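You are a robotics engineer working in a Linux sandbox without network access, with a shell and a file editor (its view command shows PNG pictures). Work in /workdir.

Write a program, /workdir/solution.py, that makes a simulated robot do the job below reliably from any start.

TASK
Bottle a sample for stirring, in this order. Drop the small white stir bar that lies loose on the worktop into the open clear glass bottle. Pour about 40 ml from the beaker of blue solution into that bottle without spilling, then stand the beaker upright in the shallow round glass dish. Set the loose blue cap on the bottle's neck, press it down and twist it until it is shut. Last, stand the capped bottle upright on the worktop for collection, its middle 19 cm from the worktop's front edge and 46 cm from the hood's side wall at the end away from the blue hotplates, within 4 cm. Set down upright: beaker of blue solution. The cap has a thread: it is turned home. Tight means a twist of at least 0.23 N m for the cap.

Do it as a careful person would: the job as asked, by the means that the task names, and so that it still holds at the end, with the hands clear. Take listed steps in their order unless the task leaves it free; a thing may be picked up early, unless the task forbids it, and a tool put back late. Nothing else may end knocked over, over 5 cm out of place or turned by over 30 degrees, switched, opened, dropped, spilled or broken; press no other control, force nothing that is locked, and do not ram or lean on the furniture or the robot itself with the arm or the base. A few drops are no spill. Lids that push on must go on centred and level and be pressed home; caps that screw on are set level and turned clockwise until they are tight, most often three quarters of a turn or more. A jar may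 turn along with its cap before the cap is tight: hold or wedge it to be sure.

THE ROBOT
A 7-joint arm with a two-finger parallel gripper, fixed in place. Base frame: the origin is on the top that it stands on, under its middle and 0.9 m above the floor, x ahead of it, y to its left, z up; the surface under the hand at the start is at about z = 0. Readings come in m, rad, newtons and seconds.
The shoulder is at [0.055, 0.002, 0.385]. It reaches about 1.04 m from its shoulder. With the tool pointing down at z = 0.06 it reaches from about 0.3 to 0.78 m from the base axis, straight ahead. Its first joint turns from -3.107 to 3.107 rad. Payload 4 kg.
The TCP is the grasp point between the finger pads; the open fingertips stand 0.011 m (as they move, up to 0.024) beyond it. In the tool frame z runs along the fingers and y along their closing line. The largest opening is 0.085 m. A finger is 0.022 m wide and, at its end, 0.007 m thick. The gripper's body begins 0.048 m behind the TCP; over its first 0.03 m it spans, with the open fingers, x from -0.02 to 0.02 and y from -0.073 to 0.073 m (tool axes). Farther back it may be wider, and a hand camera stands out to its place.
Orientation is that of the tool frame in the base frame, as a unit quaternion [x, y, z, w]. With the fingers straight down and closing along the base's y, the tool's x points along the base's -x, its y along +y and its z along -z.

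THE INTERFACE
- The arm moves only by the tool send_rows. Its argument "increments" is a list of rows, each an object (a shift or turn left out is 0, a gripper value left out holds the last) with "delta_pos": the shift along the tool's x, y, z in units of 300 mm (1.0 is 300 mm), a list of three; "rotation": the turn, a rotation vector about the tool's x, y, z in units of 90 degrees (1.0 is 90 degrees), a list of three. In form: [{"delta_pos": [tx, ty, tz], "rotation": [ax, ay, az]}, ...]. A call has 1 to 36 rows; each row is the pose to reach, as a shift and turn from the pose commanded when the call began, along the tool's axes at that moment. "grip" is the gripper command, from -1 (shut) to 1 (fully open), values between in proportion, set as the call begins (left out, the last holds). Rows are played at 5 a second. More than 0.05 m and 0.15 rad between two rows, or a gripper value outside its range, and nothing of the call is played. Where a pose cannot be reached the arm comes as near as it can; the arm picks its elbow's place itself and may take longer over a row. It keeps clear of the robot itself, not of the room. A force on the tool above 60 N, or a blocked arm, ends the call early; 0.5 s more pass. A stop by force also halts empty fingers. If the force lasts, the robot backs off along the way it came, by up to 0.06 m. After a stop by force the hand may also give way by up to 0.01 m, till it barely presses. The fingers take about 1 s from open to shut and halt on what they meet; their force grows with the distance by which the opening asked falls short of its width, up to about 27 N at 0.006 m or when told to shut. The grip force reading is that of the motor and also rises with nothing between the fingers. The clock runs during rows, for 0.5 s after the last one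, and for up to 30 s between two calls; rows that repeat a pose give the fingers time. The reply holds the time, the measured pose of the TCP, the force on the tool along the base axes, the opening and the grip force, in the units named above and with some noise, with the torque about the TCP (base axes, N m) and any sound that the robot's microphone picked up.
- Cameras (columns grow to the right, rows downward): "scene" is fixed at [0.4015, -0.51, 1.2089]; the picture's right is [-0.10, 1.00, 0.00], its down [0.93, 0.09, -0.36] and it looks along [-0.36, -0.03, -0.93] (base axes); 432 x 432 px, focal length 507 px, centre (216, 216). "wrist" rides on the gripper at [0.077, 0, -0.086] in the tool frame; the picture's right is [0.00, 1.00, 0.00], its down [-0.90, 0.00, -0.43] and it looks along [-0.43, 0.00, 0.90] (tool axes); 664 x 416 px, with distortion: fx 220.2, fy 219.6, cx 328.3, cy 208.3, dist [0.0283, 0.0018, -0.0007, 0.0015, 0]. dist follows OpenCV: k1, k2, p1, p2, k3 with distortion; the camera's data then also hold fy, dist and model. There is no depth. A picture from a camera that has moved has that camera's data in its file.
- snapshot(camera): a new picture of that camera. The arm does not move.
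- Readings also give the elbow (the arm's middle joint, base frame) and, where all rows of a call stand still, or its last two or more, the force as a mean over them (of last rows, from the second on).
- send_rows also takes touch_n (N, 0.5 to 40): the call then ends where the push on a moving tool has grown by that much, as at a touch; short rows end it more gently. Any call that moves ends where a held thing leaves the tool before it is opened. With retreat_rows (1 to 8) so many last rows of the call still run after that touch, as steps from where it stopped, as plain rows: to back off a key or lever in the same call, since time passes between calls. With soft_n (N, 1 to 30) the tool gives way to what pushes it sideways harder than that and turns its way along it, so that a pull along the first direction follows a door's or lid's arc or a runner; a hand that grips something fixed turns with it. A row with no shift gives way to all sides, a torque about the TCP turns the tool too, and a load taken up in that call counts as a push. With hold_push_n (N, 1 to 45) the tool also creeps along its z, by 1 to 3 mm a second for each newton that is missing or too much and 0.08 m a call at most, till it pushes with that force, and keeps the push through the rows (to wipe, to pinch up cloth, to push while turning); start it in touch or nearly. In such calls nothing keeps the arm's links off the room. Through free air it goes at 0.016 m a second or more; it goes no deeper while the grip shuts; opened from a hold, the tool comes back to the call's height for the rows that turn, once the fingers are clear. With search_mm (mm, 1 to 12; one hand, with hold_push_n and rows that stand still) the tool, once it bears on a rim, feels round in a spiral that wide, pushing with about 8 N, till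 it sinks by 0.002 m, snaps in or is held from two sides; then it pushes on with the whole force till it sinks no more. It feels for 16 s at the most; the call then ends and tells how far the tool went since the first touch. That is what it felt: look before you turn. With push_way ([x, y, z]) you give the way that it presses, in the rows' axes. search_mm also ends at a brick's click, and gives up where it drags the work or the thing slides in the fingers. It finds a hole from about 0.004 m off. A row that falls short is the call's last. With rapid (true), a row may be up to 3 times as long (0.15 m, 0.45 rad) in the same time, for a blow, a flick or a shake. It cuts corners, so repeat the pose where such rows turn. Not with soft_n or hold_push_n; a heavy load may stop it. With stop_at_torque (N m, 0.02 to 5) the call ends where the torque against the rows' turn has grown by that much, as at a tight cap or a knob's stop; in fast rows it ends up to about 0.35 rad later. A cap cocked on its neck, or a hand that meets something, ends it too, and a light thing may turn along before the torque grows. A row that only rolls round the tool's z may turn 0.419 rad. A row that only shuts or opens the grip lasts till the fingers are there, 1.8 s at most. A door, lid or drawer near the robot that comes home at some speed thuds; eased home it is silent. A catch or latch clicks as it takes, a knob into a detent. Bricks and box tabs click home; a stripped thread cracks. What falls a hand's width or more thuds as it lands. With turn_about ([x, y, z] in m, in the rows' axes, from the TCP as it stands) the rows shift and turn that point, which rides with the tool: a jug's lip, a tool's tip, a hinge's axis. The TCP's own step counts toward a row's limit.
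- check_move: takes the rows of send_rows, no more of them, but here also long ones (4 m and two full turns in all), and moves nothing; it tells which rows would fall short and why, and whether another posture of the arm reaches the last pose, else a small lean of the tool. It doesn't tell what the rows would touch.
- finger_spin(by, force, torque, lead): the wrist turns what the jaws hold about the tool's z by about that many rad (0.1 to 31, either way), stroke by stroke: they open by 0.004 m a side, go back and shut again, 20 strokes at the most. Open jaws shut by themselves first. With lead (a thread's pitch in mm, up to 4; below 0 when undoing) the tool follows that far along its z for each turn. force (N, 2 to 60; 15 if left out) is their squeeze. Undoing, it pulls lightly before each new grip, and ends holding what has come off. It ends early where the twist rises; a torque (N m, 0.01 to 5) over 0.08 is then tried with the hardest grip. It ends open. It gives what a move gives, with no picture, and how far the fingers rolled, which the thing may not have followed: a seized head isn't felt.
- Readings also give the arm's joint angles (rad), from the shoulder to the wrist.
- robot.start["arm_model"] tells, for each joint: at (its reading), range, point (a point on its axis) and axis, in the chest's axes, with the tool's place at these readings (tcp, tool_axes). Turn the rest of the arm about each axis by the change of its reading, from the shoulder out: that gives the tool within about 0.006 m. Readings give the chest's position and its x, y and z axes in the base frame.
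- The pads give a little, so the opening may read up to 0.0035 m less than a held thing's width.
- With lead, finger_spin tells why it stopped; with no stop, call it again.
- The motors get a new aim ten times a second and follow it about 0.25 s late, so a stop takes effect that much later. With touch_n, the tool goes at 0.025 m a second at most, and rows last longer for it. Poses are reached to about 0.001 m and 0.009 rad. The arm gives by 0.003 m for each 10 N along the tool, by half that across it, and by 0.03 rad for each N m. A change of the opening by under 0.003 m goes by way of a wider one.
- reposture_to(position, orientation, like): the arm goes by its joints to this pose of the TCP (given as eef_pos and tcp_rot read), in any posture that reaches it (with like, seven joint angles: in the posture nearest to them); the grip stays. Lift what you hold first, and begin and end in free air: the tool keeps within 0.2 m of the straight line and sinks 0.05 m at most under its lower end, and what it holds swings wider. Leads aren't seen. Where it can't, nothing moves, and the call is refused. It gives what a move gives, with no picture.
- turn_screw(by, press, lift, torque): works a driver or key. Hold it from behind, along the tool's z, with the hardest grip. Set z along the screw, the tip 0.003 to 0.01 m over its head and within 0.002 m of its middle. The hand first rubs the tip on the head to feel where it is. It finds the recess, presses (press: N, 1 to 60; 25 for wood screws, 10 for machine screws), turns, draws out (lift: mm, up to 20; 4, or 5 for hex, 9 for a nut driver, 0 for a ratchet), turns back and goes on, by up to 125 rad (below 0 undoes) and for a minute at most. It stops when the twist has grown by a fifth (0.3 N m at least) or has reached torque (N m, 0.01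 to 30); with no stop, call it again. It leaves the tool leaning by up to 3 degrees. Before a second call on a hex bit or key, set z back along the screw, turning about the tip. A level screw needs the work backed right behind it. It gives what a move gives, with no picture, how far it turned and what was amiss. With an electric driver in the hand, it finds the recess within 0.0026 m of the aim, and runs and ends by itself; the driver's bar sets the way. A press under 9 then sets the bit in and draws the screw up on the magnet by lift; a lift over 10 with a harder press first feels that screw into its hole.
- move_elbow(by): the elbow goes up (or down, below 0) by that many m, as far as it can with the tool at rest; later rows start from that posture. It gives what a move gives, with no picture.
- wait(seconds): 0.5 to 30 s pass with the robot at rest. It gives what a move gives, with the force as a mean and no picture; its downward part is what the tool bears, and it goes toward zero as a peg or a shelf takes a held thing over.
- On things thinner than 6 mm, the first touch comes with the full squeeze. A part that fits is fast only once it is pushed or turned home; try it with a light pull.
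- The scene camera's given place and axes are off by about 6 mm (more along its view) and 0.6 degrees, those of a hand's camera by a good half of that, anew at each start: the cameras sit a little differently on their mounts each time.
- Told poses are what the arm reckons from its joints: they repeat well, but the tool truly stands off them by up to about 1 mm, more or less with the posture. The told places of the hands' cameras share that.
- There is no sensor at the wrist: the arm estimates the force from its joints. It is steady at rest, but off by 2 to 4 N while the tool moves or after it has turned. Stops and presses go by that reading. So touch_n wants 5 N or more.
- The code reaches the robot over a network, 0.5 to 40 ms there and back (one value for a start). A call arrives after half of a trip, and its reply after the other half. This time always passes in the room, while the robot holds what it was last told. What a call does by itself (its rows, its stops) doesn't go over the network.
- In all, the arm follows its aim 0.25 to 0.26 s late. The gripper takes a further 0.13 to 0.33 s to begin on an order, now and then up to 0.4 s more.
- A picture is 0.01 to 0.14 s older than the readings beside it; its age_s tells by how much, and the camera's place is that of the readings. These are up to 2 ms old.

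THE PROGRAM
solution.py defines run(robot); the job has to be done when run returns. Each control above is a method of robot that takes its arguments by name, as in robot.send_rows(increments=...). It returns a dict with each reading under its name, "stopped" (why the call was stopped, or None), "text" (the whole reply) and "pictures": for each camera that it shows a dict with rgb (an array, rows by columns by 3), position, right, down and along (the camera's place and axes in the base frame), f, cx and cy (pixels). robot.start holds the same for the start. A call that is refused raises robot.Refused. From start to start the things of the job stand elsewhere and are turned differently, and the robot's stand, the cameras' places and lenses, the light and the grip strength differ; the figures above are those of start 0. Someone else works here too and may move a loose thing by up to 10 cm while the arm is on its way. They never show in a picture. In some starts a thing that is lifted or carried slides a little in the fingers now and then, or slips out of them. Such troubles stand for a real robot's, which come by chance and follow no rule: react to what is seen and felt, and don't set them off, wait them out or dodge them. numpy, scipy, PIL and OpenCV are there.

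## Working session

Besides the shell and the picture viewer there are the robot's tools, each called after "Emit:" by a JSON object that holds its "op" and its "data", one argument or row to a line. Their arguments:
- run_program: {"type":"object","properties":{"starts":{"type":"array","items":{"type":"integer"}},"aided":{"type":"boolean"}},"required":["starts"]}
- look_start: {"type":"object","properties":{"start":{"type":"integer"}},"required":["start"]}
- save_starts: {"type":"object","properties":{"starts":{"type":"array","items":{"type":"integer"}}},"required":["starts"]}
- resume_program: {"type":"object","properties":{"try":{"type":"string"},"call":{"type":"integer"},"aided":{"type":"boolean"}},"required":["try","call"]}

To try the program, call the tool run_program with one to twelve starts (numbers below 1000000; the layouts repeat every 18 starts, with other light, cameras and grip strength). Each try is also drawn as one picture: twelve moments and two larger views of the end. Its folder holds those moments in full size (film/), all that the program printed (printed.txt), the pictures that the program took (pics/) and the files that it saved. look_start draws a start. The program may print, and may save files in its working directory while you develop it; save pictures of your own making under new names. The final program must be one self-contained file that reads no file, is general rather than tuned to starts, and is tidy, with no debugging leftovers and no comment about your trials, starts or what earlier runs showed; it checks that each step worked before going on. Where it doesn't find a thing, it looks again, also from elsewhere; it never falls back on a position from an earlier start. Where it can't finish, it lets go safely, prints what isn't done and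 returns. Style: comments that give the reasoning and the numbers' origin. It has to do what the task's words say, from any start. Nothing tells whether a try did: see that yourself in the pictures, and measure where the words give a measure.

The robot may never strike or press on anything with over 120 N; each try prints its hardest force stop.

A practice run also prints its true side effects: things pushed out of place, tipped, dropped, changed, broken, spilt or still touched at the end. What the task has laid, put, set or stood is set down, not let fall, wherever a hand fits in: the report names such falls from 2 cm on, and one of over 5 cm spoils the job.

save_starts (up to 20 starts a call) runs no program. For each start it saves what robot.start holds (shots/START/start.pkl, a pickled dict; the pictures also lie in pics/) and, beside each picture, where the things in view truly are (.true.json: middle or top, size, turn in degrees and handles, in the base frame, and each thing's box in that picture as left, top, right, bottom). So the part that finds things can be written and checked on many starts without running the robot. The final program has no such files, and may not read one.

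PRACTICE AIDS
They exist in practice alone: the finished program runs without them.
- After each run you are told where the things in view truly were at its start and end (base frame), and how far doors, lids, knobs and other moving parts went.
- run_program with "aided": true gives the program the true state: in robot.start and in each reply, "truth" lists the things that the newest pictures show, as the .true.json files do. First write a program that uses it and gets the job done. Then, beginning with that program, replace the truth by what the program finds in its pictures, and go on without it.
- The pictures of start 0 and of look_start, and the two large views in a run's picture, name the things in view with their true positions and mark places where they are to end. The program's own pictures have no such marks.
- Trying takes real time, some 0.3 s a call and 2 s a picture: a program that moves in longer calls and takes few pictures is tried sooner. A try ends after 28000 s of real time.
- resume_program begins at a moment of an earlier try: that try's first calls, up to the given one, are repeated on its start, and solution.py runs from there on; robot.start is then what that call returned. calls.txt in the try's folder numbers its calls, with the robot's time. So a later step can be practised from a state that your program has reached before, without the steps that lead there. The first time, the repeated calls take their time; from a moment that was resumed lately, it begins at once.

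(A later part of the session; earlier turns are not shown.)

View /workdir/view/a.png

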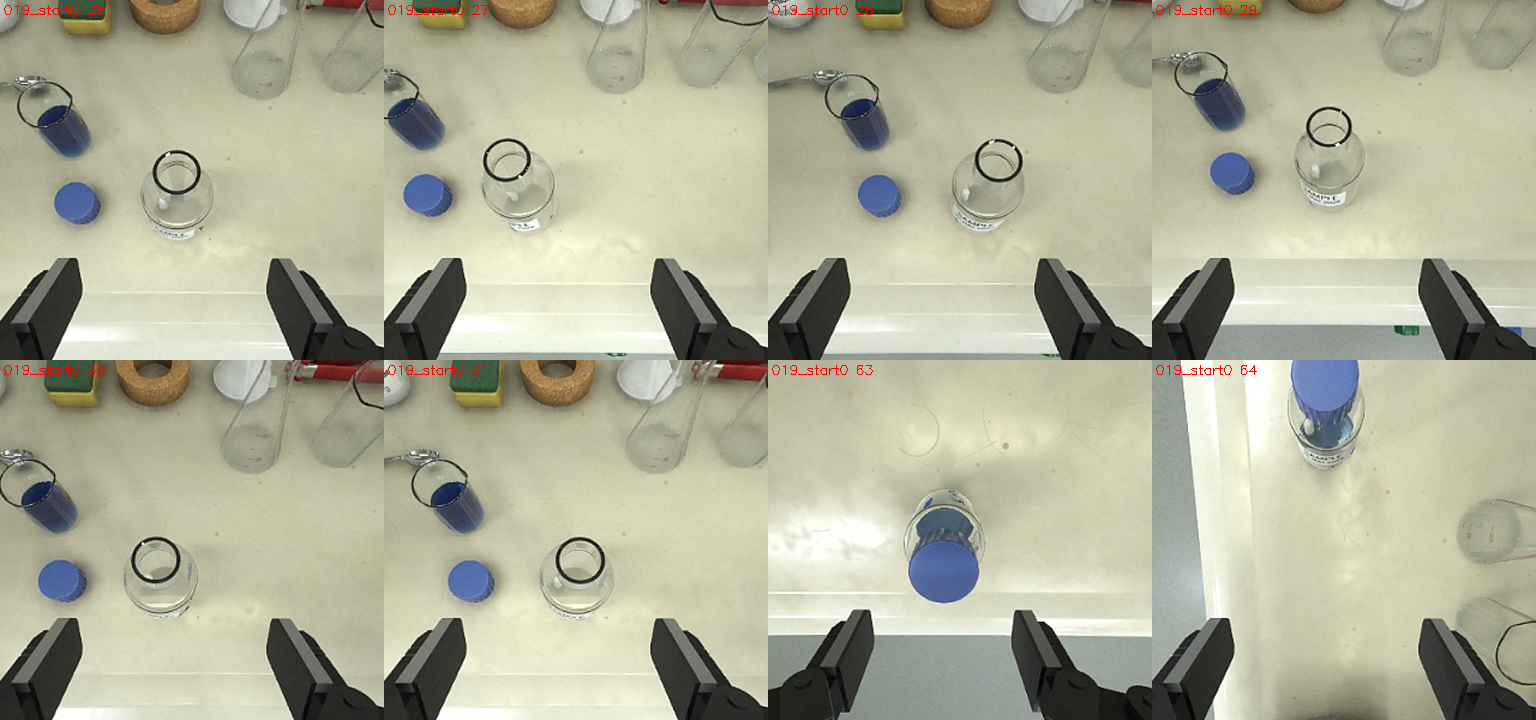

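```bash
cd /workdir && wc -l src/*.py dev/log.py && cat src/p0_head.py src/p1_kin.py
```

```text
   86 src/p0_head.py
  278 src/p1_kin.py
   86 src/p2_view.py
  365 src/p3_find.py
  332 src/p4_hand.py
  409 src/p5_job.py
   56 dev/log.py
 1612 total
from collections import namedtuple

import cv2
import numpy as np
from scipy import ndimage, optimize
from scipy.spatial import cKDTree
from scipy.spatial.transform import Rotation

UP = np.array([0.0, 0.0, 1.0])
NOTHING = np.zeros((0, 3))
rad = np.radians

WIDE_MARGIN, GOOD_MARGIN, LEAST_MARGIN = 0.03, 0.02, 0.008
CAMERA = np.array([0.077, 0.0, -0.086])

# The things of the job as stacks of cylinders (radius, top). Once it wears its cap, the bottle is 'capped'.
BODIES = {'bottle': [(0.035, 0.095), (0.028, 0.105), (0.021, 0.138)],
          'capped': [(0.035, 0.095), (0.028, 0.105), (0.024, 0.146)],
          'beaker': [(0.031, 0.077)], 'dish': [(0.044, 0.015)], 'cap': [(0.024, 0.027)], 'bar': [(0.017, 0.01)]}


class Trouble(Exception):
    """A step did not go as planned; the text says what was seen or felt."""


def heading(azimuth):
    return np.array([np.cos(azimuth), np.sin(azimuth), 0.0])


def wrap(angle):
    return (angle + np.pi) % (2 * np.pi) - np.pi


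def turn(vector):
    return Rotation.from_rotvec(vector).as_matrix()


def at(xy, z):
    return np.array([xy[0], xy[1], z])


def apart(a, b):
    return np.linalg.norm(np.subtract(a[:2], b[:2]))


def azimuth_of(vector):
    return np.arctan2(vector[1], vector[0])


def tool_axes(azimuth, lean=0.0):
    """Tool frame with a level closing line: the camera's side faces the azimuth,
    and the fingers, from pointing straight down, swing that way by lean."""
    h = heading(azimuth)
    z = np.sin(lean) * h - np.cos(lean) * UP
    x = np.cos(lean) * h + np.sin(lean) * UP
    return np.column_stack([x, np.cross(z, x), z])


def compose(a, b):
    """The pose b, given in the frame a; a pose is (position, axes)."""
    return a[0] + a[1] @ b[0], a[1] @ b[1]


def inverse(pose):
    return -pose[1].T @ pose[0], pose[1].T


def shifted(pose, by):
    return pose[0] + by, pose[1]


def raised(pose, z):
    return at(pose[0], z), pose[1]


def line(start, end, step=0.03, swing=0.12):
    """Rows from one pose (left out) straight to another."""
    (p0, r0), (p1, r1) = start, end
    rot = Rotation.from_matrix(r0.T @ r1).as_rotvec()
    n = int(max(1, np.ceil(np.linalg.norm(p1 - p0) / step), np.ceil(np.linalg.norm(rot) / swing)))
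    return [(p0 + (p1 - p0) * k / n, r0 @ turn(rot * k / n)) for k in range(1, n + 1)]


def polyline(poses, step=0.03, swing=0.12):
    return [row for a, b in zip(poses, poses[1:]) for row in line(a, b, step, swing)]


# ---------------------------------------------------------------- the arm and its room

class Kinematics:
    """The arm model of robot.start in the hood frame, for many postures at once."""

    def __init__(self, start, frame):
        model = start['arm_model']
        chest = frame @ np.array(start['chest axes']).T
        origin = frame @ np.array(start['chest position'])
        self.zero = np.array(model['at'])
        self.limits = np.array(model['range'])
        self.points = np.array(model['point']) @ chest.T + origin
        axes = np.array(model['axis']) @ chest.T
        self.axes = axes / np.linalg.norm(axes, axis=1, keepdims=True)
        self.cross = [np.cross(np.eye(3), a) for a in self.axes]
        self.tcp = chest @ np.array(model['tcp']) + origin
        self.tool = Rotation.from_matrix(chest @ np.array(model['tool_axes']).T).as_matrix()
        self.frame = frame

    def forward(self, q):
        """TCP, tool axes, joint points and joint axes for each row of q."""
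        r = np.tile(np.eye(3), (len(q), 1, 1))
        t = np.zeros((len(q), 3))
        points, axes = [], []
        for i, k in enumerate(self.cross):
            points.append(r @ self.points[i] + t)
            axes.append(r @ self.axes[i])
            a = (q[:, i] - self.zero[i])[:, None, None]
            r = r @ (np.eye(3) + np.sin(a) * k + (1 - np.cos(a)) * (k @ k))
            t = points[-1] - r @ self.points[i]
        return r @ self.tcp + t, r @ self.tool, np.stack(points, 1), np.stack(axes, 1)

    def step(self, q, pose, rounds=2):
        """The least joint motion to a pose, which is how send_rows picks its elbow.
        Returns the postures and how far each missed before the last round."""
        for _ in range(rounds):
            p, r, points, axes = self.forward(q)
            jac = np.concatenate([np.cross(axes, p[:, None] - points), axes], 2)
            error = np.c_[pose[0] - p, Rotation.from_matrix(pose[1] @ r.transpose(0, 2, 1)).as_rotvec()]
            gram = jac.transpose(0, 2, 1) @ jac + 1e-5 * np.eye(6)
            q = q + np.clip((jac @ np.linalg.solve(gram, error[:, :, None]))[:, :, 0], -0.5, 0.5)
        return q, np.linalg.norm(error[:, :3], axis=1)

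    def postures(self, pose):
        """Postures that reach a pose, with the elbow swung round the line from shoulder to wrist."""
        _, _, straight, _ = self.forward(np.zeros((1, 7)))
        base = straight[0] @ self.frame
        shoulder = np.array([base[0, 0], base[0, 1], base[1, 2]])
        upper, fore = base[3, 2] - base[1, 2], base[5, 2] - base[3, 2]
        r = self.frame.T @ pose[1]
        way = self.frame.T @ pose[0] - r[:, 2] * np.linalg.norm(self.tcp - self.points[5]) - shoulder
        d = np.linalg.norm(way)
        if not upper - fore + 0.05 < d < upper + fore - 0.001:
            return np.zeros((0, 7))
        n = way / d
        side = np.cross(UP, n) / np.linalg.norm(np.cross(UP, n))
        along = (upper ** 2 - fore ** 2 + d * d) / (2 * d)
        seeds = []
        for swivel in rad(np.arange(-90, 91, 10)):
            out = np.cos(swivel) * np.cross(n, side) + np.sin(swivel) * side
            elbow = along * n + np.sqrt(upper ** 2 - along ** 2) * out
            q1, q2 = np.arctan2(elbow[1], elbow[0]), np.arccos(elbow[2] / upper)
            f = Rotation.from_euler('ZY', [q1, q2]).inv().apply((way - elbow) / fore)
            q3, q4 = np.arctan2(-f[1], f[0]), np.arccos(np.clip(f[2], -1, 1))
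            m = (turn(UP * q1) @ Rotation.from_euler('YZY', [q2, -q3, q4]).as_matrix()).T @ r @ turn(UP * np.pi)
            q5, q6 = -np.arctan2(m[1, 2], m[0, 2]), np.arccos(np.clip(m[2, 2], -1, 1))
            q7 = -np.arctan2(m[2, 1], -m[2, 0])
            seeds.append([q1, q2, q3, q4, q5, q6, q7])
            seeds.append([q1, q2, q3, q4, wrap(q5 + np.pi), -q6, wrap(q7 + np.pi)])
        q, miss = self.step(np.array(seeds), pose, 5)
        return q[(miss < 1e-3) & (self.slack(q) > 0)]

    def slack(self, q):
        """Angle left to the nearest joint limit. A nearly straight elbow moves
        sluggishly, so its last 0.15 rad count as used up."""
        return np.minimum(np.minimum(q - self.limits[:, 0], self.limits[:, 1] - q).min(1), q[:, 3] - 0.15)


def finger_tip(gap):
    """How far the tips stand beyond the TCP: the fingers swing on links of 57.5 mm,
    from 11 mm when open to 24 mm when shut."""
    return 0.011 + np.sqrt(0.0575 ** 2 - (gap / 2 - 0.0055) ** 2) - 0.044


def hand_points(gap):
    """Points on the outline of fingers, linkage, body, cameras and wrist (tool frame)."""
    tip, half = finger_tip(gap), gap / 2
    knuckle = 0.062 + 0.011 * gap / 0.085
    outline = [(tip, half + 0.007, 0.011), (tip - 0.02, half + 0.009, 0.011),
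               (tip - 0.048, half + 0.031, 0.014), (-0.07, knuckle, 0.02), (-0.092, knuckle, 0.02)]
    points = []
    for a, b in zip(outline, outline[1:]):
        for z, y, x in np.linspace(a, b, 4):
            points += [(i * x, j * y, z) for i in (-1, 0, 1) for j in (-1, 1)]
    points += [(i * 0.011, j * half, tip) for i in (-1, 0, 1) for j in (-1, 1)]
    points += [(i * 0.02, y, -0.05) for i in (-1, 0, 1) for y in np.linspace(-0.04, 0.04, 5)]
    ring = np.linspace(0, 2 * np.pi, 16, endpoint=False)
    for z in np.arange(-0.08, -0.32, -0.02):
        r = 0.04 if z > -0.135 else 0.048
        points += [(r * np.cos(a), r * np.sin(a), z) for a in ring]
    points += [(x, y, z) for x in (0.06, 0.08, 0.098) for y in (-0.02, 0, 0.02) for z in (-0.075, -0.095, -0.115)]
    points += [(x, y, z) for x in (0.05, 0.078) for y in (-0.048, -0.024, 0, 0.024, 0.048) for z in (-0.135, -0.17)]
    return np.array(points)


def box_distance(p, low, high):
    return np.linalg.norm(np.maximum(np.maximum(np.array(low) - p, p - np.array(high)), 0), axis=-1)


class Room:
    """What the arm must keep off: the hood, the robot's own stand and the things on the worktop."""

    def __init__(self, frame):
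        self.frame = frame
        self.front = -0.175
        self.wall = 1.07
        self.places = {}
        self.clutter = None

    def furniture(self, p):
        base = p @ self.frame
        plate = box_distance(base, (-0.095, -0.135, 0), (0.122, 0.217, 0.105))
        post = np.hypot(base[..., 0] + 0.065, base[..., 1] - 0.17) - 0.03
        rail = box_distance(p, (self.front + 0.035, -9, 0.775), (self.front + 0.085, 9, 9))
        handle = np.hypot(p[..., 0] - self.front + 0.01, p[..., 2] - 0.805) - 0.014
        return np.min([plate, post, rail, handle, self.wall - p[..., 1], self.front + 0.68 - p[..., 0]], 0)

    def loose(self, p, skip=()):
        d = np.full(p.shape[:-1], 0.06)
        for name, place in self.places.items():
            if name not in skip:
                for radius, top in BODIES[name]:
                    out, over = np.linalg.norm(p[..., :2] - place[:2], axis=-1) - radius, p[..., 2] - top
                    d = np.minimum(d, np.hypot(np.maximum(out, 0), np.maximum(over, 0))
                                   + np.minimum(np.maximum(out, over), 0))
        if self.clutter is not None:
            d = np.minimum(d, self.clutter.query(p, distance_upper_bound=0.06)[0])
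        return d

    def hand(self, poses, gap, skip=(), load=NOTHING):
        """Least distance of the hand and its load from all but the things in skip.
        Fingers and load may come down to the worktop."""
        outline = np.vstack([hand_points(gap), load])
        p = np.array([outline @ r.T + position for position, r in poses])
        body = p[:, outline[:, 2] < -0.045]
        return min(self.furniture(p).min(), self.loose(p, skip).min(), body[..., 2].min())

    def links(self, joints):
        """Least distance of upper arm, forearm and wrist from the room, for each posture."""
        parts = [(1, 3, np.linspace(0.25, 1, 6), 0.052), (3, 3, [0], 0.066), (3, 5, np.linspace(0, 1, 6), 0.05)]
        p = np.stack([joints[:, a] + s * (joints[:, b] - joints[:, a]) for a, b, ss, _ in parts for s in ss], 1)
        radius = np.array([r for _, _, ss, r in parts for _ in ss])
        # Glassware is up to 0.15 m high near the front and 0.26 m at the back.
        over = p[..., 2] - np.where(p[..., 0] > self.front + 0.55, 0.26, 0.15)
        return (np.minimum(self.furniture(p), over) - radius).min(1)


class Arm:
    """The robot's controls in the hood frame, with every move checked against the room first."""

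    def __init__(self, robot, frame, room):
        self.robot, self.frame, self.room = robot, frame, room
        self.kin = Kinematics(robot.start, frame)
        self.refused = []
        self.read(robot.start)
        self.aim = self.pose

    def read(self, reply):
        self.reply = reply
        self.pose = (self.frame @ np.array(reply['eef_pos']),
                     self.frame @ Rotation.from_quat(reply['tcp_rot']).as_matrix())
        self.q = np.array(reply['joint angles'])
        self.gap = reply['finger_gap']
        self.force = self.frame @ np.array(reply.get('mean force', reply['contact_force']))
        return reply

    def rate(self, q, rows):
        """Least margin (m) of each starting posture along the rows, and the postures at the end.
        Joint limits count too, 0.1 rad as 1 cm."""
        margin = np.full(len(q), 0.06)
        for pose in rows:
            q, miss = self.kin.step(q, pose)
            margin = np.min([margin, self.room.links(self.kin.forward(q)[2]), self.kin.slack(q) / 10,
                             np.where(miss < 0.012, 1, -miss)], 0)
            if margin.max() < LEAST_MARGIN:
                break
        return margin, q

    def play(self, rows, **options):
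        """Sends rows; returns why the call was stopped, or None."""
        for i in range(0, len(rows), 36):
            part = rows[i:i + 36]
            p0, r0 = self.aim
            increments = [{'delta_pos': (r0.T @ (p - p0) / 0.3).tolist(),
                           'rotation': (Rotation.from_matrix(r0.T @ r).as_rotvec() / (np.pi / 2)).tolist()}
                          for p, r in part]
            stopped = self.read(self.robot.send_rows(increments=increments, **options))['stopped']
            self.aim = self.pose if stopped or 'hold_push_n' in options else part[-1]
            if stopped:
                return stopped
        return None

    def go(self, position, axes=None, step=0.03, swing=0.12, **options):
        target = (np.array(position, float), self.aim[1] if axes is None else axes)
        return self.play(line(self.aim, target, step, swing) + [target], **options)

    def grip(self, gap):
        self.play([self.aim], grip=float(np.clip(2 * gap / 0.085 - 1, -1, 1)))

    def joint_way(self, q0, q1):
        """Margin of the straight way in joint space, along which reposture_to goes."""
        if any(np.abs(np.r_[q0, q1] - way).max() < 0.3 for way in self.refused):
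            return -1.0
        n = int(np.abs(q1 - q0).max() / 0.06) + 3
        p, r, joints, _ = self.kin.forward(np.linspace(q0, q1, n))
        chord = np.linspace(p[0], p[-1], 30)
        stray = np.linalg.norm(p[:, None] - chord, axis=2).min(1).max()
        if stray > 0.18 or p[:, 2].min() < min(p[0, 2], p[-1, 2]) - 0.04:
            return -1.0
        links = self.room.links(joints)
        # A posture that is tight already may be left, as long as it gets no tighter.
        if links.min() >= links[0] - 0.001:
            links = np.maximum(links, 0.021)
        return min(links.min(), self.room.hand(list(zip(p, r)), self.gap) - 0.02)

    def reposture(self, pose, q):
        """False if the robot finds no way there; that way is then not asked for again."""
        try:
            self.read(self.robot.reposture_to(
                position=(self.frame.T @ pose[0]).tolist(),
                orientation=Rotation.from_matrix(self.frame.T @ pose[1]).as_quat().tolist(), like=q.tolist()))
        except self.robot.Refused:
            self.refused.append(np.r_[self.q, q])
            return False
        self.aim = self.pose if self.reply['stopped'] else pose
        return not self.reply['stopped']

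    def route(self, pose, then=()):
        """The best way to a pose in free air from which the rows in then can follow:
        its margin, and the stops to pass by reposture_to (none: straight rows will do)."""
        rows, then = line(self.aim, pose), list(then)
        best = min(self.rate(self.q[None], rows + then)[0][0], self.room.hand(rows, self.gap) - 0.015), []
        if best[0] >= WIDE_MARGIN:
            return best
        goals = self.kin.postures(pose)
        if not len(goals):
            return best
        margins = np.minimum(self.rate(goals, [pose] + then)[0], WIDE_MARGIN)
        order = [i for i in np.argsort(0.001 * np.abs(goals - self.q).sum(1) - margins) if margins[i] > 0]
        for i in order:
            if margins[i] > best[0] + 0.002:
                margin = min(margins[i], self.joint_way(self.q, goals[i]))
                if margin > best[0] + 0.002:
                    best = margin, [(pose, goals[i])]
        if best[0] >= GOOD_MARGIN or not order:
            return best
        # Stretched out, the elbow is low and passes under the sash.
        for reach in (0.7, 0.55):
            hub = (np.array([0.02, reach, 0.27]), tool_axes(rad(90), rad(15)))
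            for q in self.kin.postures(hub):
                first = self.joint_way(self.q, q)
                for i in order[:6]:
                    if min(first, margins[i]) > best[0] + 0.002:
                        margin = min(first, margins[i], self.joint_way(q, goals[i]))
                        if margin > best[0] + 0.002:
                            best = margin, [(hub, q), (pose, goals[i])]
        return best

    def travel(self, pose, then=()):
        """Goes to a pose in free air; False if there is no safe way."""
        for _ in range(6):
            margin, stops = self.route(pose, then)
            if margin < LEAST_MARGIN:
                break
            if all(self.reposture(*stop) for stop in stops):
                return not self.go(*pose)
        return False
```

```bash
cd /workdir && cat src/p2_view.py src/p3_find.py
```

```text
# ---------------------------------------------------------------- pictures

class View:
    """A wrist picture with its camera in the hood frame. mount holds the shift (m) and
    turn (rad), in the camera's own axes, by which its told place is off; all views share it."""

    def __init__(self, picture, frame, mount, tool, gap, load=NOTHING):
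        self.rgb = picture['rgb'].astype(np.float32) + 8
        self.grey = np.log(self.rgb.mean(2))
        self.told = (frame @ np.array(picture['position']),
                     frame @ np.column_stack([picture[k] for k in ('right', 'down', 'along')]))
        self.matrix = np.array([[picture['f'], 0, picture['cx']],
                                [0, picture.get('fy', picture['f']), picture['cy']], [0, 0, 1.0]])
        self.dist = np.array(picture.get('dist', np.zeros(5)), float)
        self.mount, self.tool = mount, tool
        self.open = self.past_hand(gap, load)
        # The worktop's colour takes the camera's colour cast out of what counts as blue.
        floor = grid(-0.08, 0.14, 0.25, 1.0, 0.0, 0.01)
        colours = self.sample(self.rgb, floor)[self.sees(floor)]
        self.worktop = np.median(colours if len(colours) > 20 else self.rgb[self.open > 0], 0)
        self.white = np.log(self.rgb[..., 2])
        self.blue = np.log(self.rgb[..., 2] / self.rgb[..., 0] * self.worktop[0] / self.worktop[2])

    def camera(self, mount=None):
        mount = self.mount if mount is None else mount
        return self.told[0] + self.told[1] @ mount[:3], self.told[1] @ turn(mount[3:])

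    def project(self, p):
        position, axes = self.camera()
        x, y, depth = (axes.T @ (p - position).reshape(-1, 3).T).astype(np.float32)
        depth = np.maximum(depth, 1e-3)
        x, y = np.clip(x / depth, -3, 3), np.clip(y / depth, -3, 3)
        k1, k2, p1, p2, k3 = self.dist.tolist()
        (fx, _, cx), (_, fy, cy), _ = self.matrix.tolist()
        r = x * x + y * y
        g = 1 + r * (k1 + r * (k2 + r * k3))
        x, y = x * g + 2 * p1 * x * y + p2 * (r + 2 * x * x), y * g + p1 * (r + 2 * y * y) + 2 * p2 * x * y
        return np.stack([fx * x + cx, fy * y + cy], -1).reshape(p.shape[:-1] + (2,))

    def rays(self, pixels):
        """Directions through pixels, in the camera's axes."""
        flat = cv2.undistortPoints(np.array(pixels, float).reshape(-1, 1, 2), self.matrix, self.dist)[:, 0]
        return np.c_[flat, np.ones(len(flat))]

    def onto(self, rays, point, normal=UP, mount=None):
        """Where rays meet the plane through point."""
        position, axes = self.camera(mount)
        d = rays @ axes.T
        return position + d * ((point - position) @ normal / (d @ normal))[:, None]

    def sample(self, image, p):
        return cv2.remap(image, self.project(p), None, cv2.INTER_LINEAR, borderMode=cv2.BORDER_CONSTANT)

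    def sees(self, p):
        return self.sample(self.open, p) > 0.99

    def past_hand(self, gap, load):
        """1 where the room is in view, 0 where fingers, linkage, palm or the thing held are."""
        tip, half = finger_tip(gap), gap / 2
        parts = [[(x, y, z) for x in (-0.037, 0.037) for y in (-0.04, 0.04) for z in (-0.075, -0.06)]]
        # Pad, finger and knuckle of one side: half their width, and their corners as (y, z).
        links = [(0.011, [(half, tip), (half + 0.007, tip), (half, tip - 0.04), (half + 0.01, tip - 0.04)]),
                 (0.014, [(half + 0.008, tip - 0.02), (half + 0.004, tip - 0.05), (half + 0.03, tip - 0.046)]),
                 (0.02, [(half, tip - 0.046), (half + 0.012, tip - 0.046), (0.003, -0.078), (0.022, -0.078)]),
                 (0.009, [(half + 0.02, tip - 0.048), (half + 0.031, tip - 0.048), (0.03, -0.078), (0.075, -0.078)])]
        parts += [[(i * width, side * y, z) for i in (-1, 1) for y, z in corners]
                  for side in (-1, 1) for width, corners in links]
        mask = np.ones(self.grey.shape, np.uint8)
        for corners in parts + ([load] if len(load) else []):
            self.blank(mask, np.array(corners) @ self.tool[1].T + self.tool[0])
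        return cv2.erode(mask, np.ones((9, 9), np.uint8)).astype(np.float32)

    def blank(self, mask, corners):
        cv2.fillConvexPoly(mask, cv2.convexHull(self.project(corners).astype(np.int32)), 0)


def grid(x0, x1, y0, y1, z, cell):
    """Points of a level plane, indexed [x, y]."""
    x, y = np.meshgrid(np.arange(x0, x1, cell), np.arange(y0, y1, cell), indexing='ij')
    return np.stack([x, y, np.full_like(x, z)], -1)


def around(centre, reach):
    return centre[0] - reach, centre[0] + reach, centre[1] - reach, centre[1] + reach


# Seen from above, a glass rim is a dark ring: its radius, its height over the worktop, the
# width of its line, and the contrast (log of brightness) that the line has at the least.
Ring = namedtuple('Ring', 'radius top width contrast')
RINGS = {'bottle': Ring(0.0170, 0.138, 0.003, 0.45),
         'beaker': Ring(0.0270, 0.077, 0.002, 0.18),
         'dish': Ring(0.0431, 0.0155, 0.001, 0.06)}
# The cap's top is so high on the worktop, loose on the neck, and screwed home.
CAP_RADIUS, CAP_TOP, LOOSE_TOP, HOME_TOP = 0.0226, 0.027, 0.147, 0.143
BAR_LENGTH, BAR_RADIUS = 0.033, 0.005

Sighting = namedtuple('Sighting', 'view centre score rays angle', defaults=(None, 0.0))
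ROUND = np.linspace(0, 2 * np.pi, 90, endpoint=False)


def circle(centre, radii, axes=np.eye(3)):
    """Points round a centre, indexed [angle, radius]."""
    spokes = np.cos(ROUND)[:, None] * axes[:, 0] + np.sin(ROUND)[:, None] * axes[:, 1]
    return centre + spokes[:, None] * np.asarray(radii)[..., None]


def annulus(inner, outer, cell):
    n = int(outer / cell) + 1
    r = np.hypot(*np.mgrid[-n:n + 1, -n:n + 1]) * cell
    kernel = ((r >= inner) & (r <= outer)).astype(np.float32)
    return kernel / kernel.sum()


def masked_mean(image, seen, kernel, least=0.5):
    part = cv2.filter2D(seen, -1, kernel, borderType=cv2.BORDER_CONSTANT)
    total = cv2.filter2D(image * seen, -1, kernel, borderType=cv2.BORDER_CONSTANT)
    return np.where(part > least, total / np.maximum(part, least), np.nan)


def peaks(score, least, count, apart):
    score = np.nan_to_num(score, nan=-1)
    spots = np.argwhere((score == ndimage.maximum_filter(score, apart)) & (score > least))
    return [tuple(i) for i in sorted(spots, key=lambda i: -score[tuple(i)])[:count]]


def trace_ring(view, centre, ring, band, axes=np.eye(3)):
    """Along each spoke, the darkest line within band of the ring: its radius and its
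    contrast, which is nan where the spoke is hidden."""
    pixel = np.linalg.norm(centre - view.camera()[0]) / view.matrix[0, 0]
    width, step = max(ring.width, 1.6 * pixel), pixel / 3
    offsets = np.arange(-band - 2 * width, band + 2 * width, step)
    spokes = circle(centre, ring.radius + offsets, axes)
    grey = ndimage.uniform_filter1d(view.sample(view.grey, spokes), int(width / step) | 1, axis=1)
    flank = int(round(1.1 * width / step))
    dark = np.minimum(np.roll(grey, flank, 1), np.roll(grey, -flank, 1)) - grey
    dark[:, np.abs(offsets) > band] = -1
    contrast, place = dark.max(1), offsets[dark.argmax(1)]
    weight = np.maximum(dark - 0.5 * contrast[:, None], 0) * (np.abs(offsets - place[:, None]) < width) + 1e-9
    radii = ring.radius + (weight * offsets).sum(1) / weight.sum(1)
    return radii, np.where(view.sees(spokes).all(1), contrast, np.nan)


def fit_ring(view, centre, ring, axes=np.eye(3), band=0.004, loose=0.01, least=0.5):
    """The ring nearest to centre, or None. Its size tells its distance; loose is how far
    (m, one sigma) it may lie off the plane through centre."""
    guess, normal = centre, axes[:, 2]
    pixel = np.linalg.norm(centre - view.camera()[0]) / view.matrix[0, 0]
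    noise = max(0.0004, 0.45 * pixel)
    for reach in (band, 0.002):
        radii, contrast = trace_ring(view, centre, ring, reach, axes)
        seen, good = np.isfinite(contrast), np.nan_to_num(contrast) > 0.4 * ring.contrast
        if seen.mean() < least or good.sum() < 0.5 * seen.sum():
            return None
        rays = view.rays(view.project(circle(centre, radii[:, None], axes)[good, 0]))

        def misfit(c):
            off = np.linalg.norm(view.onto(rays, c, normal) - c, axis=1) - ring.radius
            return np.r_[off / noise, 3 * (c - guess) @ normal / loose]

        fit = optimize.least_squares(misfit, centre, loss='cauchy', x_scale=0.001, max_nfev=15)
        centre, inside = fit.x, np.abs(fit.fun[:-1]) < 2
    strength = min(1.0, np.median(contrast[seen]) / ring.contrast)
    return Sighting(view, centre, inside.sum() / seen.sum() * strength ** 2, rays[inside])


def ring_sightings(view, name, area):
    ring, cell = RINGS[name], 0.0015
    plane = grid(*area, ring.top, cell)
    seen = view.sees(plane).astype(np.float32)
    lines = cv2.morphologyEx(view.sample(view.grey, plane), cv2.MORPH_BLACKHAT, np.ones((5, 5), np.uint8))
    lines = np.minimum(lines / (1.5 * ring.contrast), 1)
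    on, inner, outer = (masked_mean(lines, seen, annulus(r - 0.0015, r + 0.0015, cell))
                        for r in ring.radius + np.array([0, -0.006, 0.006]))
    found = []
    for spot in peaks(on - (inner + outer) / 2, 0.12, 4, 9):
        sighting = fit_ring(view, plane[spot], ring)
        if sighting and sighting.score > 0.42 and abs(sighting.centre[2] - ring.top) < 0.015:
            # The known height tells the distance better than the ring's size in one picture.
            ray = (sighting.centre - view.camera()[0]) @ view.camera()[1]
            found.append(sighting._replace(centre=view.onto(ray[None], UP * ring.top)[0]))
    return found


def spout_evidence(sighting, axes=np.eye(3)):
    """For each direction, how far the beaker's rim bulges there (the spout stands out by 4.5 mm)."""
    ring = RINGS['beaker']
    radii, contrast = trace_ring(sighting.view, sighting.centre, ring._replace(radius=ring.radius + 0.002),
                                 0.004, axes)
    good = np.nan_to_num(contrast) > 0.4 * ring.contrast
    bulge = np.where(good, radii - np.median(radii[good]), 0) if good.any() else np.zeros(len(ROUND))
    return (ndimage.gaussian_filter1d(bulge, 2, mode='wrap') - ndimage.gaussian_filter1d(bulge, 12, mode='wrap'))


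def blue_outline(view, centre, radii, level, axes=np.eye(3)):
    """Rays to where, going outward along each spoke, the blue ends."""
    spokes = circle(centre, radii, axes)
    blue = view.sample(view.blue, spokes)
    edge = (blue[:, :-1] > level) & (blue[:, 1:] <= level) & (view.sees(spokes)[:, 1:])
    rows = np.flatnonzero(edge.any(1))
    last = edge.shape[1] - 1 - edge[rows, ::-1].argmax(1)
    share = (blue[rows, last] - level) / (blue[rows, last] - blue[rows, last + 1])
    points = spokes[rows, last] + share[:, None] * (spokes[rows, last + 1] - spokes[rows, last])
    return view.rays(view.project(points)) if len(rows) else np.zeros((0, 3))


def cap_sightings(view, area, top=CAP_TOP):
    """Blue patches whose outline is that of an upright cylinder of the cap's size."""
    cell = 0.002
    plane = grid(*area, top, cell)
    seen = view.sees(plane).astype(np.float32)
    blue = (view.sample(view.blue, plane) > 0.3).astype(np.float32)
    score = (masked_mean(blue, seen, annulus(0, 0.02, cell), 0.6)
             - 0.7 * masked_mean(blue, seen, annulus(0.025, 0.033, cell), 0.3))
    found = []
    for spot in peaks(ndimage.gaussian_filter(np.nan_to_num(score), 1), 0.5, 3, 15):
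        rays = blue_outline(view, plane[spot], np.arange(0.012, 0.042, 0.0005), 0.33)
        if len(rays) < 45:
            continue
        upper, lower = view.onto(rays, UP * top)[:, :2], view.onto(rays, UP * (top - 0.023))[:, :2]

        def misfit(xy):
            way = lower - upper
            share = np.clip(((xy - upper) * way).sum(1) / (way * way).sum(1), 0, 1)
            return (np.linalg.norm(upper + share[:, None] * way - xy, axis=1) - CAP_RADIUS) / 0.0007

        fit = optimize.least_squares(misfit, plane[spot][:2], loss='cauchy', x_scale=0.001, max_nfev=15)
        centre = at(fit.x, top)
        # The solution is much darker than the cap's top.
        face = np.median(view.sample(view.rgb[..., 2], circle(centre, [0.012])))
        score = (np.abs(fit.fun) < 2).mean() * min(1.0, face / view.worktop[2] / 0.75) ** 2
        if score > 0.55:
            found.append(Sighting(view, centre, score, rays))
    return found


def bar_template(angle, cell):
    """The bar from above: a bright capsule in a narrow shadow."""
    n = int(0.022 / cell)
    x, y = np.mgrid[-n:n + 1, -n:n + 1] * cell
    along, across = x * np.cos(angle) + y * np.sin(angle), y * np.cos(angle) - x * np.sin(angle)
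    out = np.hypot(np.maximum(np.abs(along) - BAR_LENGTH / 2 + BAR_RADIUS, 0), across) - BAR_RADIUS
    return np.interp(out, [-0.0025, 0.0008, 0.006], [1, -0.5, 0]).astype(np.float32)


def bar_match(view, area, cell, angles, darkest):
    """Correlation of the plane at the bar's height with the bar at each angle, indexed [angle, x, y].
    White shows best against the cream worktop in the blue channel; slow changes of light are taken out."""
    plane, window = grid(*area, 0.007, cell), (int(0.025 / cell) | 1,) * 2
    white = view.sample(view.white, plane)
    for _ in range(2):
        white = np.maximum(white, cv2.blur(white, window) - darkest)
    white -= cv2.blur(white, window)
    n = int(0.022 / cell)
    match = np.array([cv2.matchTemplate(white, bar_template(a, cell), cv2.TM_CCOEFF_NORMED) for a in angles])
    return match * ndimage.minimum_filter(view.sees(plane), n + 1)[n:-n, n:-n], plane[n:-n, n:-n]


def bar_sightings(view, area, darkest=9.0):
    """Lines count as no darker than darkest (log of brightness), which helps among the bottle's black rims."""
    coarse = rad(np.arange(0, 180, 15))
    match, plane = bar_match(view, np.add(area, [-0.022, 0.022, -0.022, 0.022]), 0.002, coarse, darkest)
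    found = []
    for spot in peaks(match.max(0), 0.45, 4, 15):
        angles = coarse[match[:, spot[0], spot[1]].argmax()] + rad(np.arange(-12, 13, 2))
        fine, points = bar_match(view, around(plane[spot], 0.026), 0.0005, angles, darkest)
        i, x, y = np.unravel_index(fine.argmax(), fine.shape)
        centre = points[x, y]
        # The bar is white, no duller than the bare worktop round it, and unlike a gleam
        # along the worktop's lip it stops short at both ends.
        middle, ring = circle(centre, [0.002]), circle(centre, [0.024])
        level, bare = np.median(view.sample(view.white, middle)), np.median(view.sample(view.white, ring))
        ends = view.sample(view.white, centre + np.multiply.outer([[-0.0115, -0.0195], [0.0115, 0.0195]],
                                                                  heading(angles[i])))
        if (fine.max() > 0.5 and level > bare - 0.02 and bare > np.log(view.worktop[2]) - 0.4
                and (ends[:, 0] - ends[:, 1]).min() > 0.04 and -0.05 < np.median(view.sample(view.blue, middle)) < 0.3):
            found.append(Sighting(view, centre, min(1.0, fine.max() / 0.8) ** 2, None, angles[i]))
    return found


def sightings(view, name, area, capped_top):
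    if name == 'cap':
        return cap_sightings(view, area)
    if name == 'capped':
        return cap_sightings(view, area, capped_top)
    if name == 'bar':
        return bar_sightings(view, area)
    found = ring_sightings(view, name, area)
    if name == 'beaker':
        # Of all beakers, the one with blue below its rim.
        found = [s for s in found if view.sample(view.blue, circle(at(s.centre, 0.02), [0.008, 0.016])).mean() > 0.15]
    return found


def agreeing(found, views, within):
    """The sightings of the place that most views agree on; a view that shows
    the place with nothing there counts against it."""
    best, best_score = [], 0.0
    for s in found:
        group = [max(near, key=lambda t: t.score) for v in views
                 if (near := [t for t in found if t.view is v and np.linalg.norm(t.centre - s.centre) < within])]
        showing = sum(bool(v.sees(circle(s.centre, [0.03])).all()) for v in views if all(t.view is not v for t in group))
        score = sum(t.score for t in group) - 0.25 * showing
        if len(group) >= 2 and score > best_score:
            best, best_score = group, score
    return best


def calibrate(mount, groups):
    """Fits the camera's mount and the rings' centres to all sightings. The mount is known to
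    about 3 mm (6 along the view) and 0.35 degrees; one sighting is worth three points of 0.3 mm."""
    centres = np.array([np.mean([s.centre for s in group], 0) for _, group in groups])

    def misfit(x):
        out = [x[:6] / [0.003, 0.003, 0.006, 0.006, 0.006, 0.006]]
        for (name, group), centre in zip(groups, x[6:].reshape(-1, 3)):
            out.append([(centre[2] - RINGS[name].top) / 0.0015])
            for s in group:
                off = np.linalg.norm(s.view.onto(s.rays, centre, UP, x[:6]) - centre, axis=1) - RINGS[name].radius
                out.append(np.arcsinh(off / 0.0007) * 0.7 / 0.3 * np.sqrt(3 / len(off)))
        return np.concatenate(out)

    x = optimize.least_squares(misfit, np.r_[mount, centres.ravel()], x_scale=0.001, max_nfev=20).x
    mount[:] = x[:6]
    return x[6:].reshape(-1, 3)


def strongest_step(profile, width):
    """Index and size of the greatest rise from one stretch of a profile to the next."""
    mean = np.convolve(profile, np.ones(width) / width, 'valid')
    rise = np.nan_to_num(mean[width:] - mean[:-width], nan=-9)
    return rise.argmax() + width, rise.max()


def median_where_seen(view, image, plane, axis):
    seen = view.sees(plane)
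    values = np.ma.median(np.ma.array(view.sample(image, plane), mask=~seen), axis).filled(np.nan)
    return np.where(seen.sum(axis) >= 12, values, np.nan)


def front_edge(views):
    """x of the step from the dull floor up to the bright worktop, or None."""
    found = []
    for view in views:
        for y in (0.3, 0.5, 0.7):
            plane = grid(-0.4, 0.0, y, y + 0.2, 0.0, 0.002)
            i, rise = strongest_step(median_where_seen(view, view.grey, plane, 1), 6)
            if rise > 0.15:
                found.append(plane[i, 0, 0])
    if len(found) < 3 or np.median(np.abs(found - np.median(found))) > 0.01:
        return None
    # The edge is rounded, so that what shows of it ends some 5 mm short.
    return np.median(found) - 0.005


def side_wall(views, front):
    """y of the step from the cream worktop to the grey wall, or None.
    A cream bead 15 mm high runs along the wall's foot."""
    best = None, 0.04
    for view in views:
        plane = grid(front + 0.08, front + 0.28, 0.8, 1.35, 0.015, 0.002)
        i, rise = strongest_step(median_where_seen(view, view.blue, plane, 0), 15)
        if rise > best[1]:
            best = plane[0, i, 1], rise
    return best[0]



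def outline(name):
    """Points on a thing's outline, in its own frame: origin under its middle, x toward the spout or along the bar."""
    if name == 'bar':
        return np.array([(x, y, z) for x in (-0.0165, 0.0165) for y in (-0.005, 0.005) for z in (0, 0.01)])
    floors = [0] + [top for _, top in BODIES[name]]
    return np.concatenate([circle(UP * z, [radius])[::6, 0] for floor, (radius, top) in zip(floors, BODIES[name])
                           for z in np.linspace(floor, top, 3)])


def clutter_points(views, places, front):
    """Points that fill the other glassware and tools behind the job's things. A cell of 4 mm is kept
    if every view shows it on a dark line (a glass rim), or every view in a colour unlike the worktop's."""
    cell = 0.004
    cells = np.mgrid[front + 0.3:front + 0.52:cell, 0.1:1.0:cell, 0.015:0.165:cell].astype(np.float32)
    p = cells.reshape(3, -1).T
    alive, votes, left = np.full(len(p), 3, np.uint8), np.zeros(len(p), int), np.arange(len(p))
    for view in views:
        lines = cv2.morphologyEx(view.grey, cv2.MORPH_BLACKHAT, np.ones((7, 7), np.uint8)) > 0.11
        colour = np.log(view.rgb / view.worktop)
        solid = (np.ptp(colour, axis=2) > 0.16) | (colour.mean(2) < -0.55)
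        marks = (cv2.dilate(lines.astype(np.uint8), np.ones((5, 5), np.uint8))
                 + 2 * cv2.dilate(solid.astype(np.uint8), np.ones((3, 3), np.uint8)))
        telling = (view.open > 0).astype(np.uint8)
        for name, place in places.items():
            view.blank(telling, outline(name) * 1.1 + at(place, 0))
        pixels = np.round(view.project(p[left])).astype(int)
        inside = (pixels >= 0).all(1) & (pixels < marks.shape[::-1]).all(1)
        u, v = pixels[inside].T
        told = left[inside][telling[v, u] > 0]
        alive[told] &= marks[v, u][telling[v, u] > 0]
        votes[told] += 1
        left = left[alive[left] > 0]
    kept = ((alive > 0) & (votes >= 3)).reshape(cells.shape[1:])
    labels, _ = ndimage.label(kept, np.ones((3, 3, 3)))
    kept &= np.bincount(labels.ravel())[labels] >= 8
    # Clear walls don't show, so all below a rim is filled in, widening by 1 in 5 like a conical flask.
    height = (kept * cells[2]).max(2)
    r = np.hypot(*np.mgrid[-7:8, -7:8]) * cell
    height = ndimage.grey_dilation(height, structure=-5 * r, mode='constant')
    for name, place in places.items():
        height[np.hypot(cells[0, ..., 0] - place[0], cells[1, ..., 0] - place[1]) < BODIES[name][0][0] + 0.008] = 0
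    return p[(cells[2] <= height[..., None]).ravel()]


# The beaker inside: its radius and depth, and its spout's tip in its own frame.
BORE, DEPTH, LIP = 0.026, 0.073, np.array([0.031, 0.0, 0.076])


def fit_circle(view, rays, centre, radius, normal=UP):
    """Centre of the circle of a known radius through the rays, and how far each passes outside it."""
    fit = optimize.least_squares(
        lambda c: (np.linalg.norm(view.onto(rays, c, normal) - c, axis=1) - radius) / 0.0004,
        centre, loss='cauchy', x_scale=0.001, max_nfev=30)
    return fit.x, fit.fun * 0.0004


def held_rim(view, centre, axes):
    """Centre of the held beaker's rim and its bulge along each spoke. Its outer edge lies
    against the black fingers, so the inner one (radius 25.5 mm) is traced."""
    for band in (0.008, 0.003, 0.003):
        spokes = circle(centre, 0.0255 + np.arange(-band, band + 0.0025, 0.0002), axes)
        fall = ndimage.gaussian_filter1d(np.exp(view.sample(view.grey, spokes) / 2), 2.5, axis=1, order=1)
        rays = view.rays(view.project(spokes[np.arange(len(ROUND)), fall.argmin(1)]))
        centre, bulge = fit_circle(view, rays, centre, 0.0255, axes[:, 2])
    return centre, bulge


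def held_surface(view, rim):
    """Centre of the solution's surface in the held beaker, or None; its size in the picture tells its depth."""
    centre = rim - UP * 0.045
    for _ in range(2):
        rays = blue_outline(view, centre, np.arange(0.014, 0.034, 0.0003), 0.3)
        if len(rays) < 45:
            return None
        centre, off = fit_circle(view, rays, centre, BORE)
    return centre if (np.abs(off) < 0.0008).mean() > 0.5 else None


def tilt_that_keeps(ml):
    """The tilt at which the beaker holds just so much: the cylinder's part below a level through the lip."""
    x, tilts = np.linspace(-BORE, BORE, 200), rad(np.arange(85, 30, -0.5))
    depth = np.maximum(DEPTH - np.outer(np.tan(tilts), BORE - x), 0)
    return np.interp(ml, 1e6 * (x[1] - x[0]) * depth @ (2 * np.sqrt(BORE ** 2 - x ** 2)), tilts)
```

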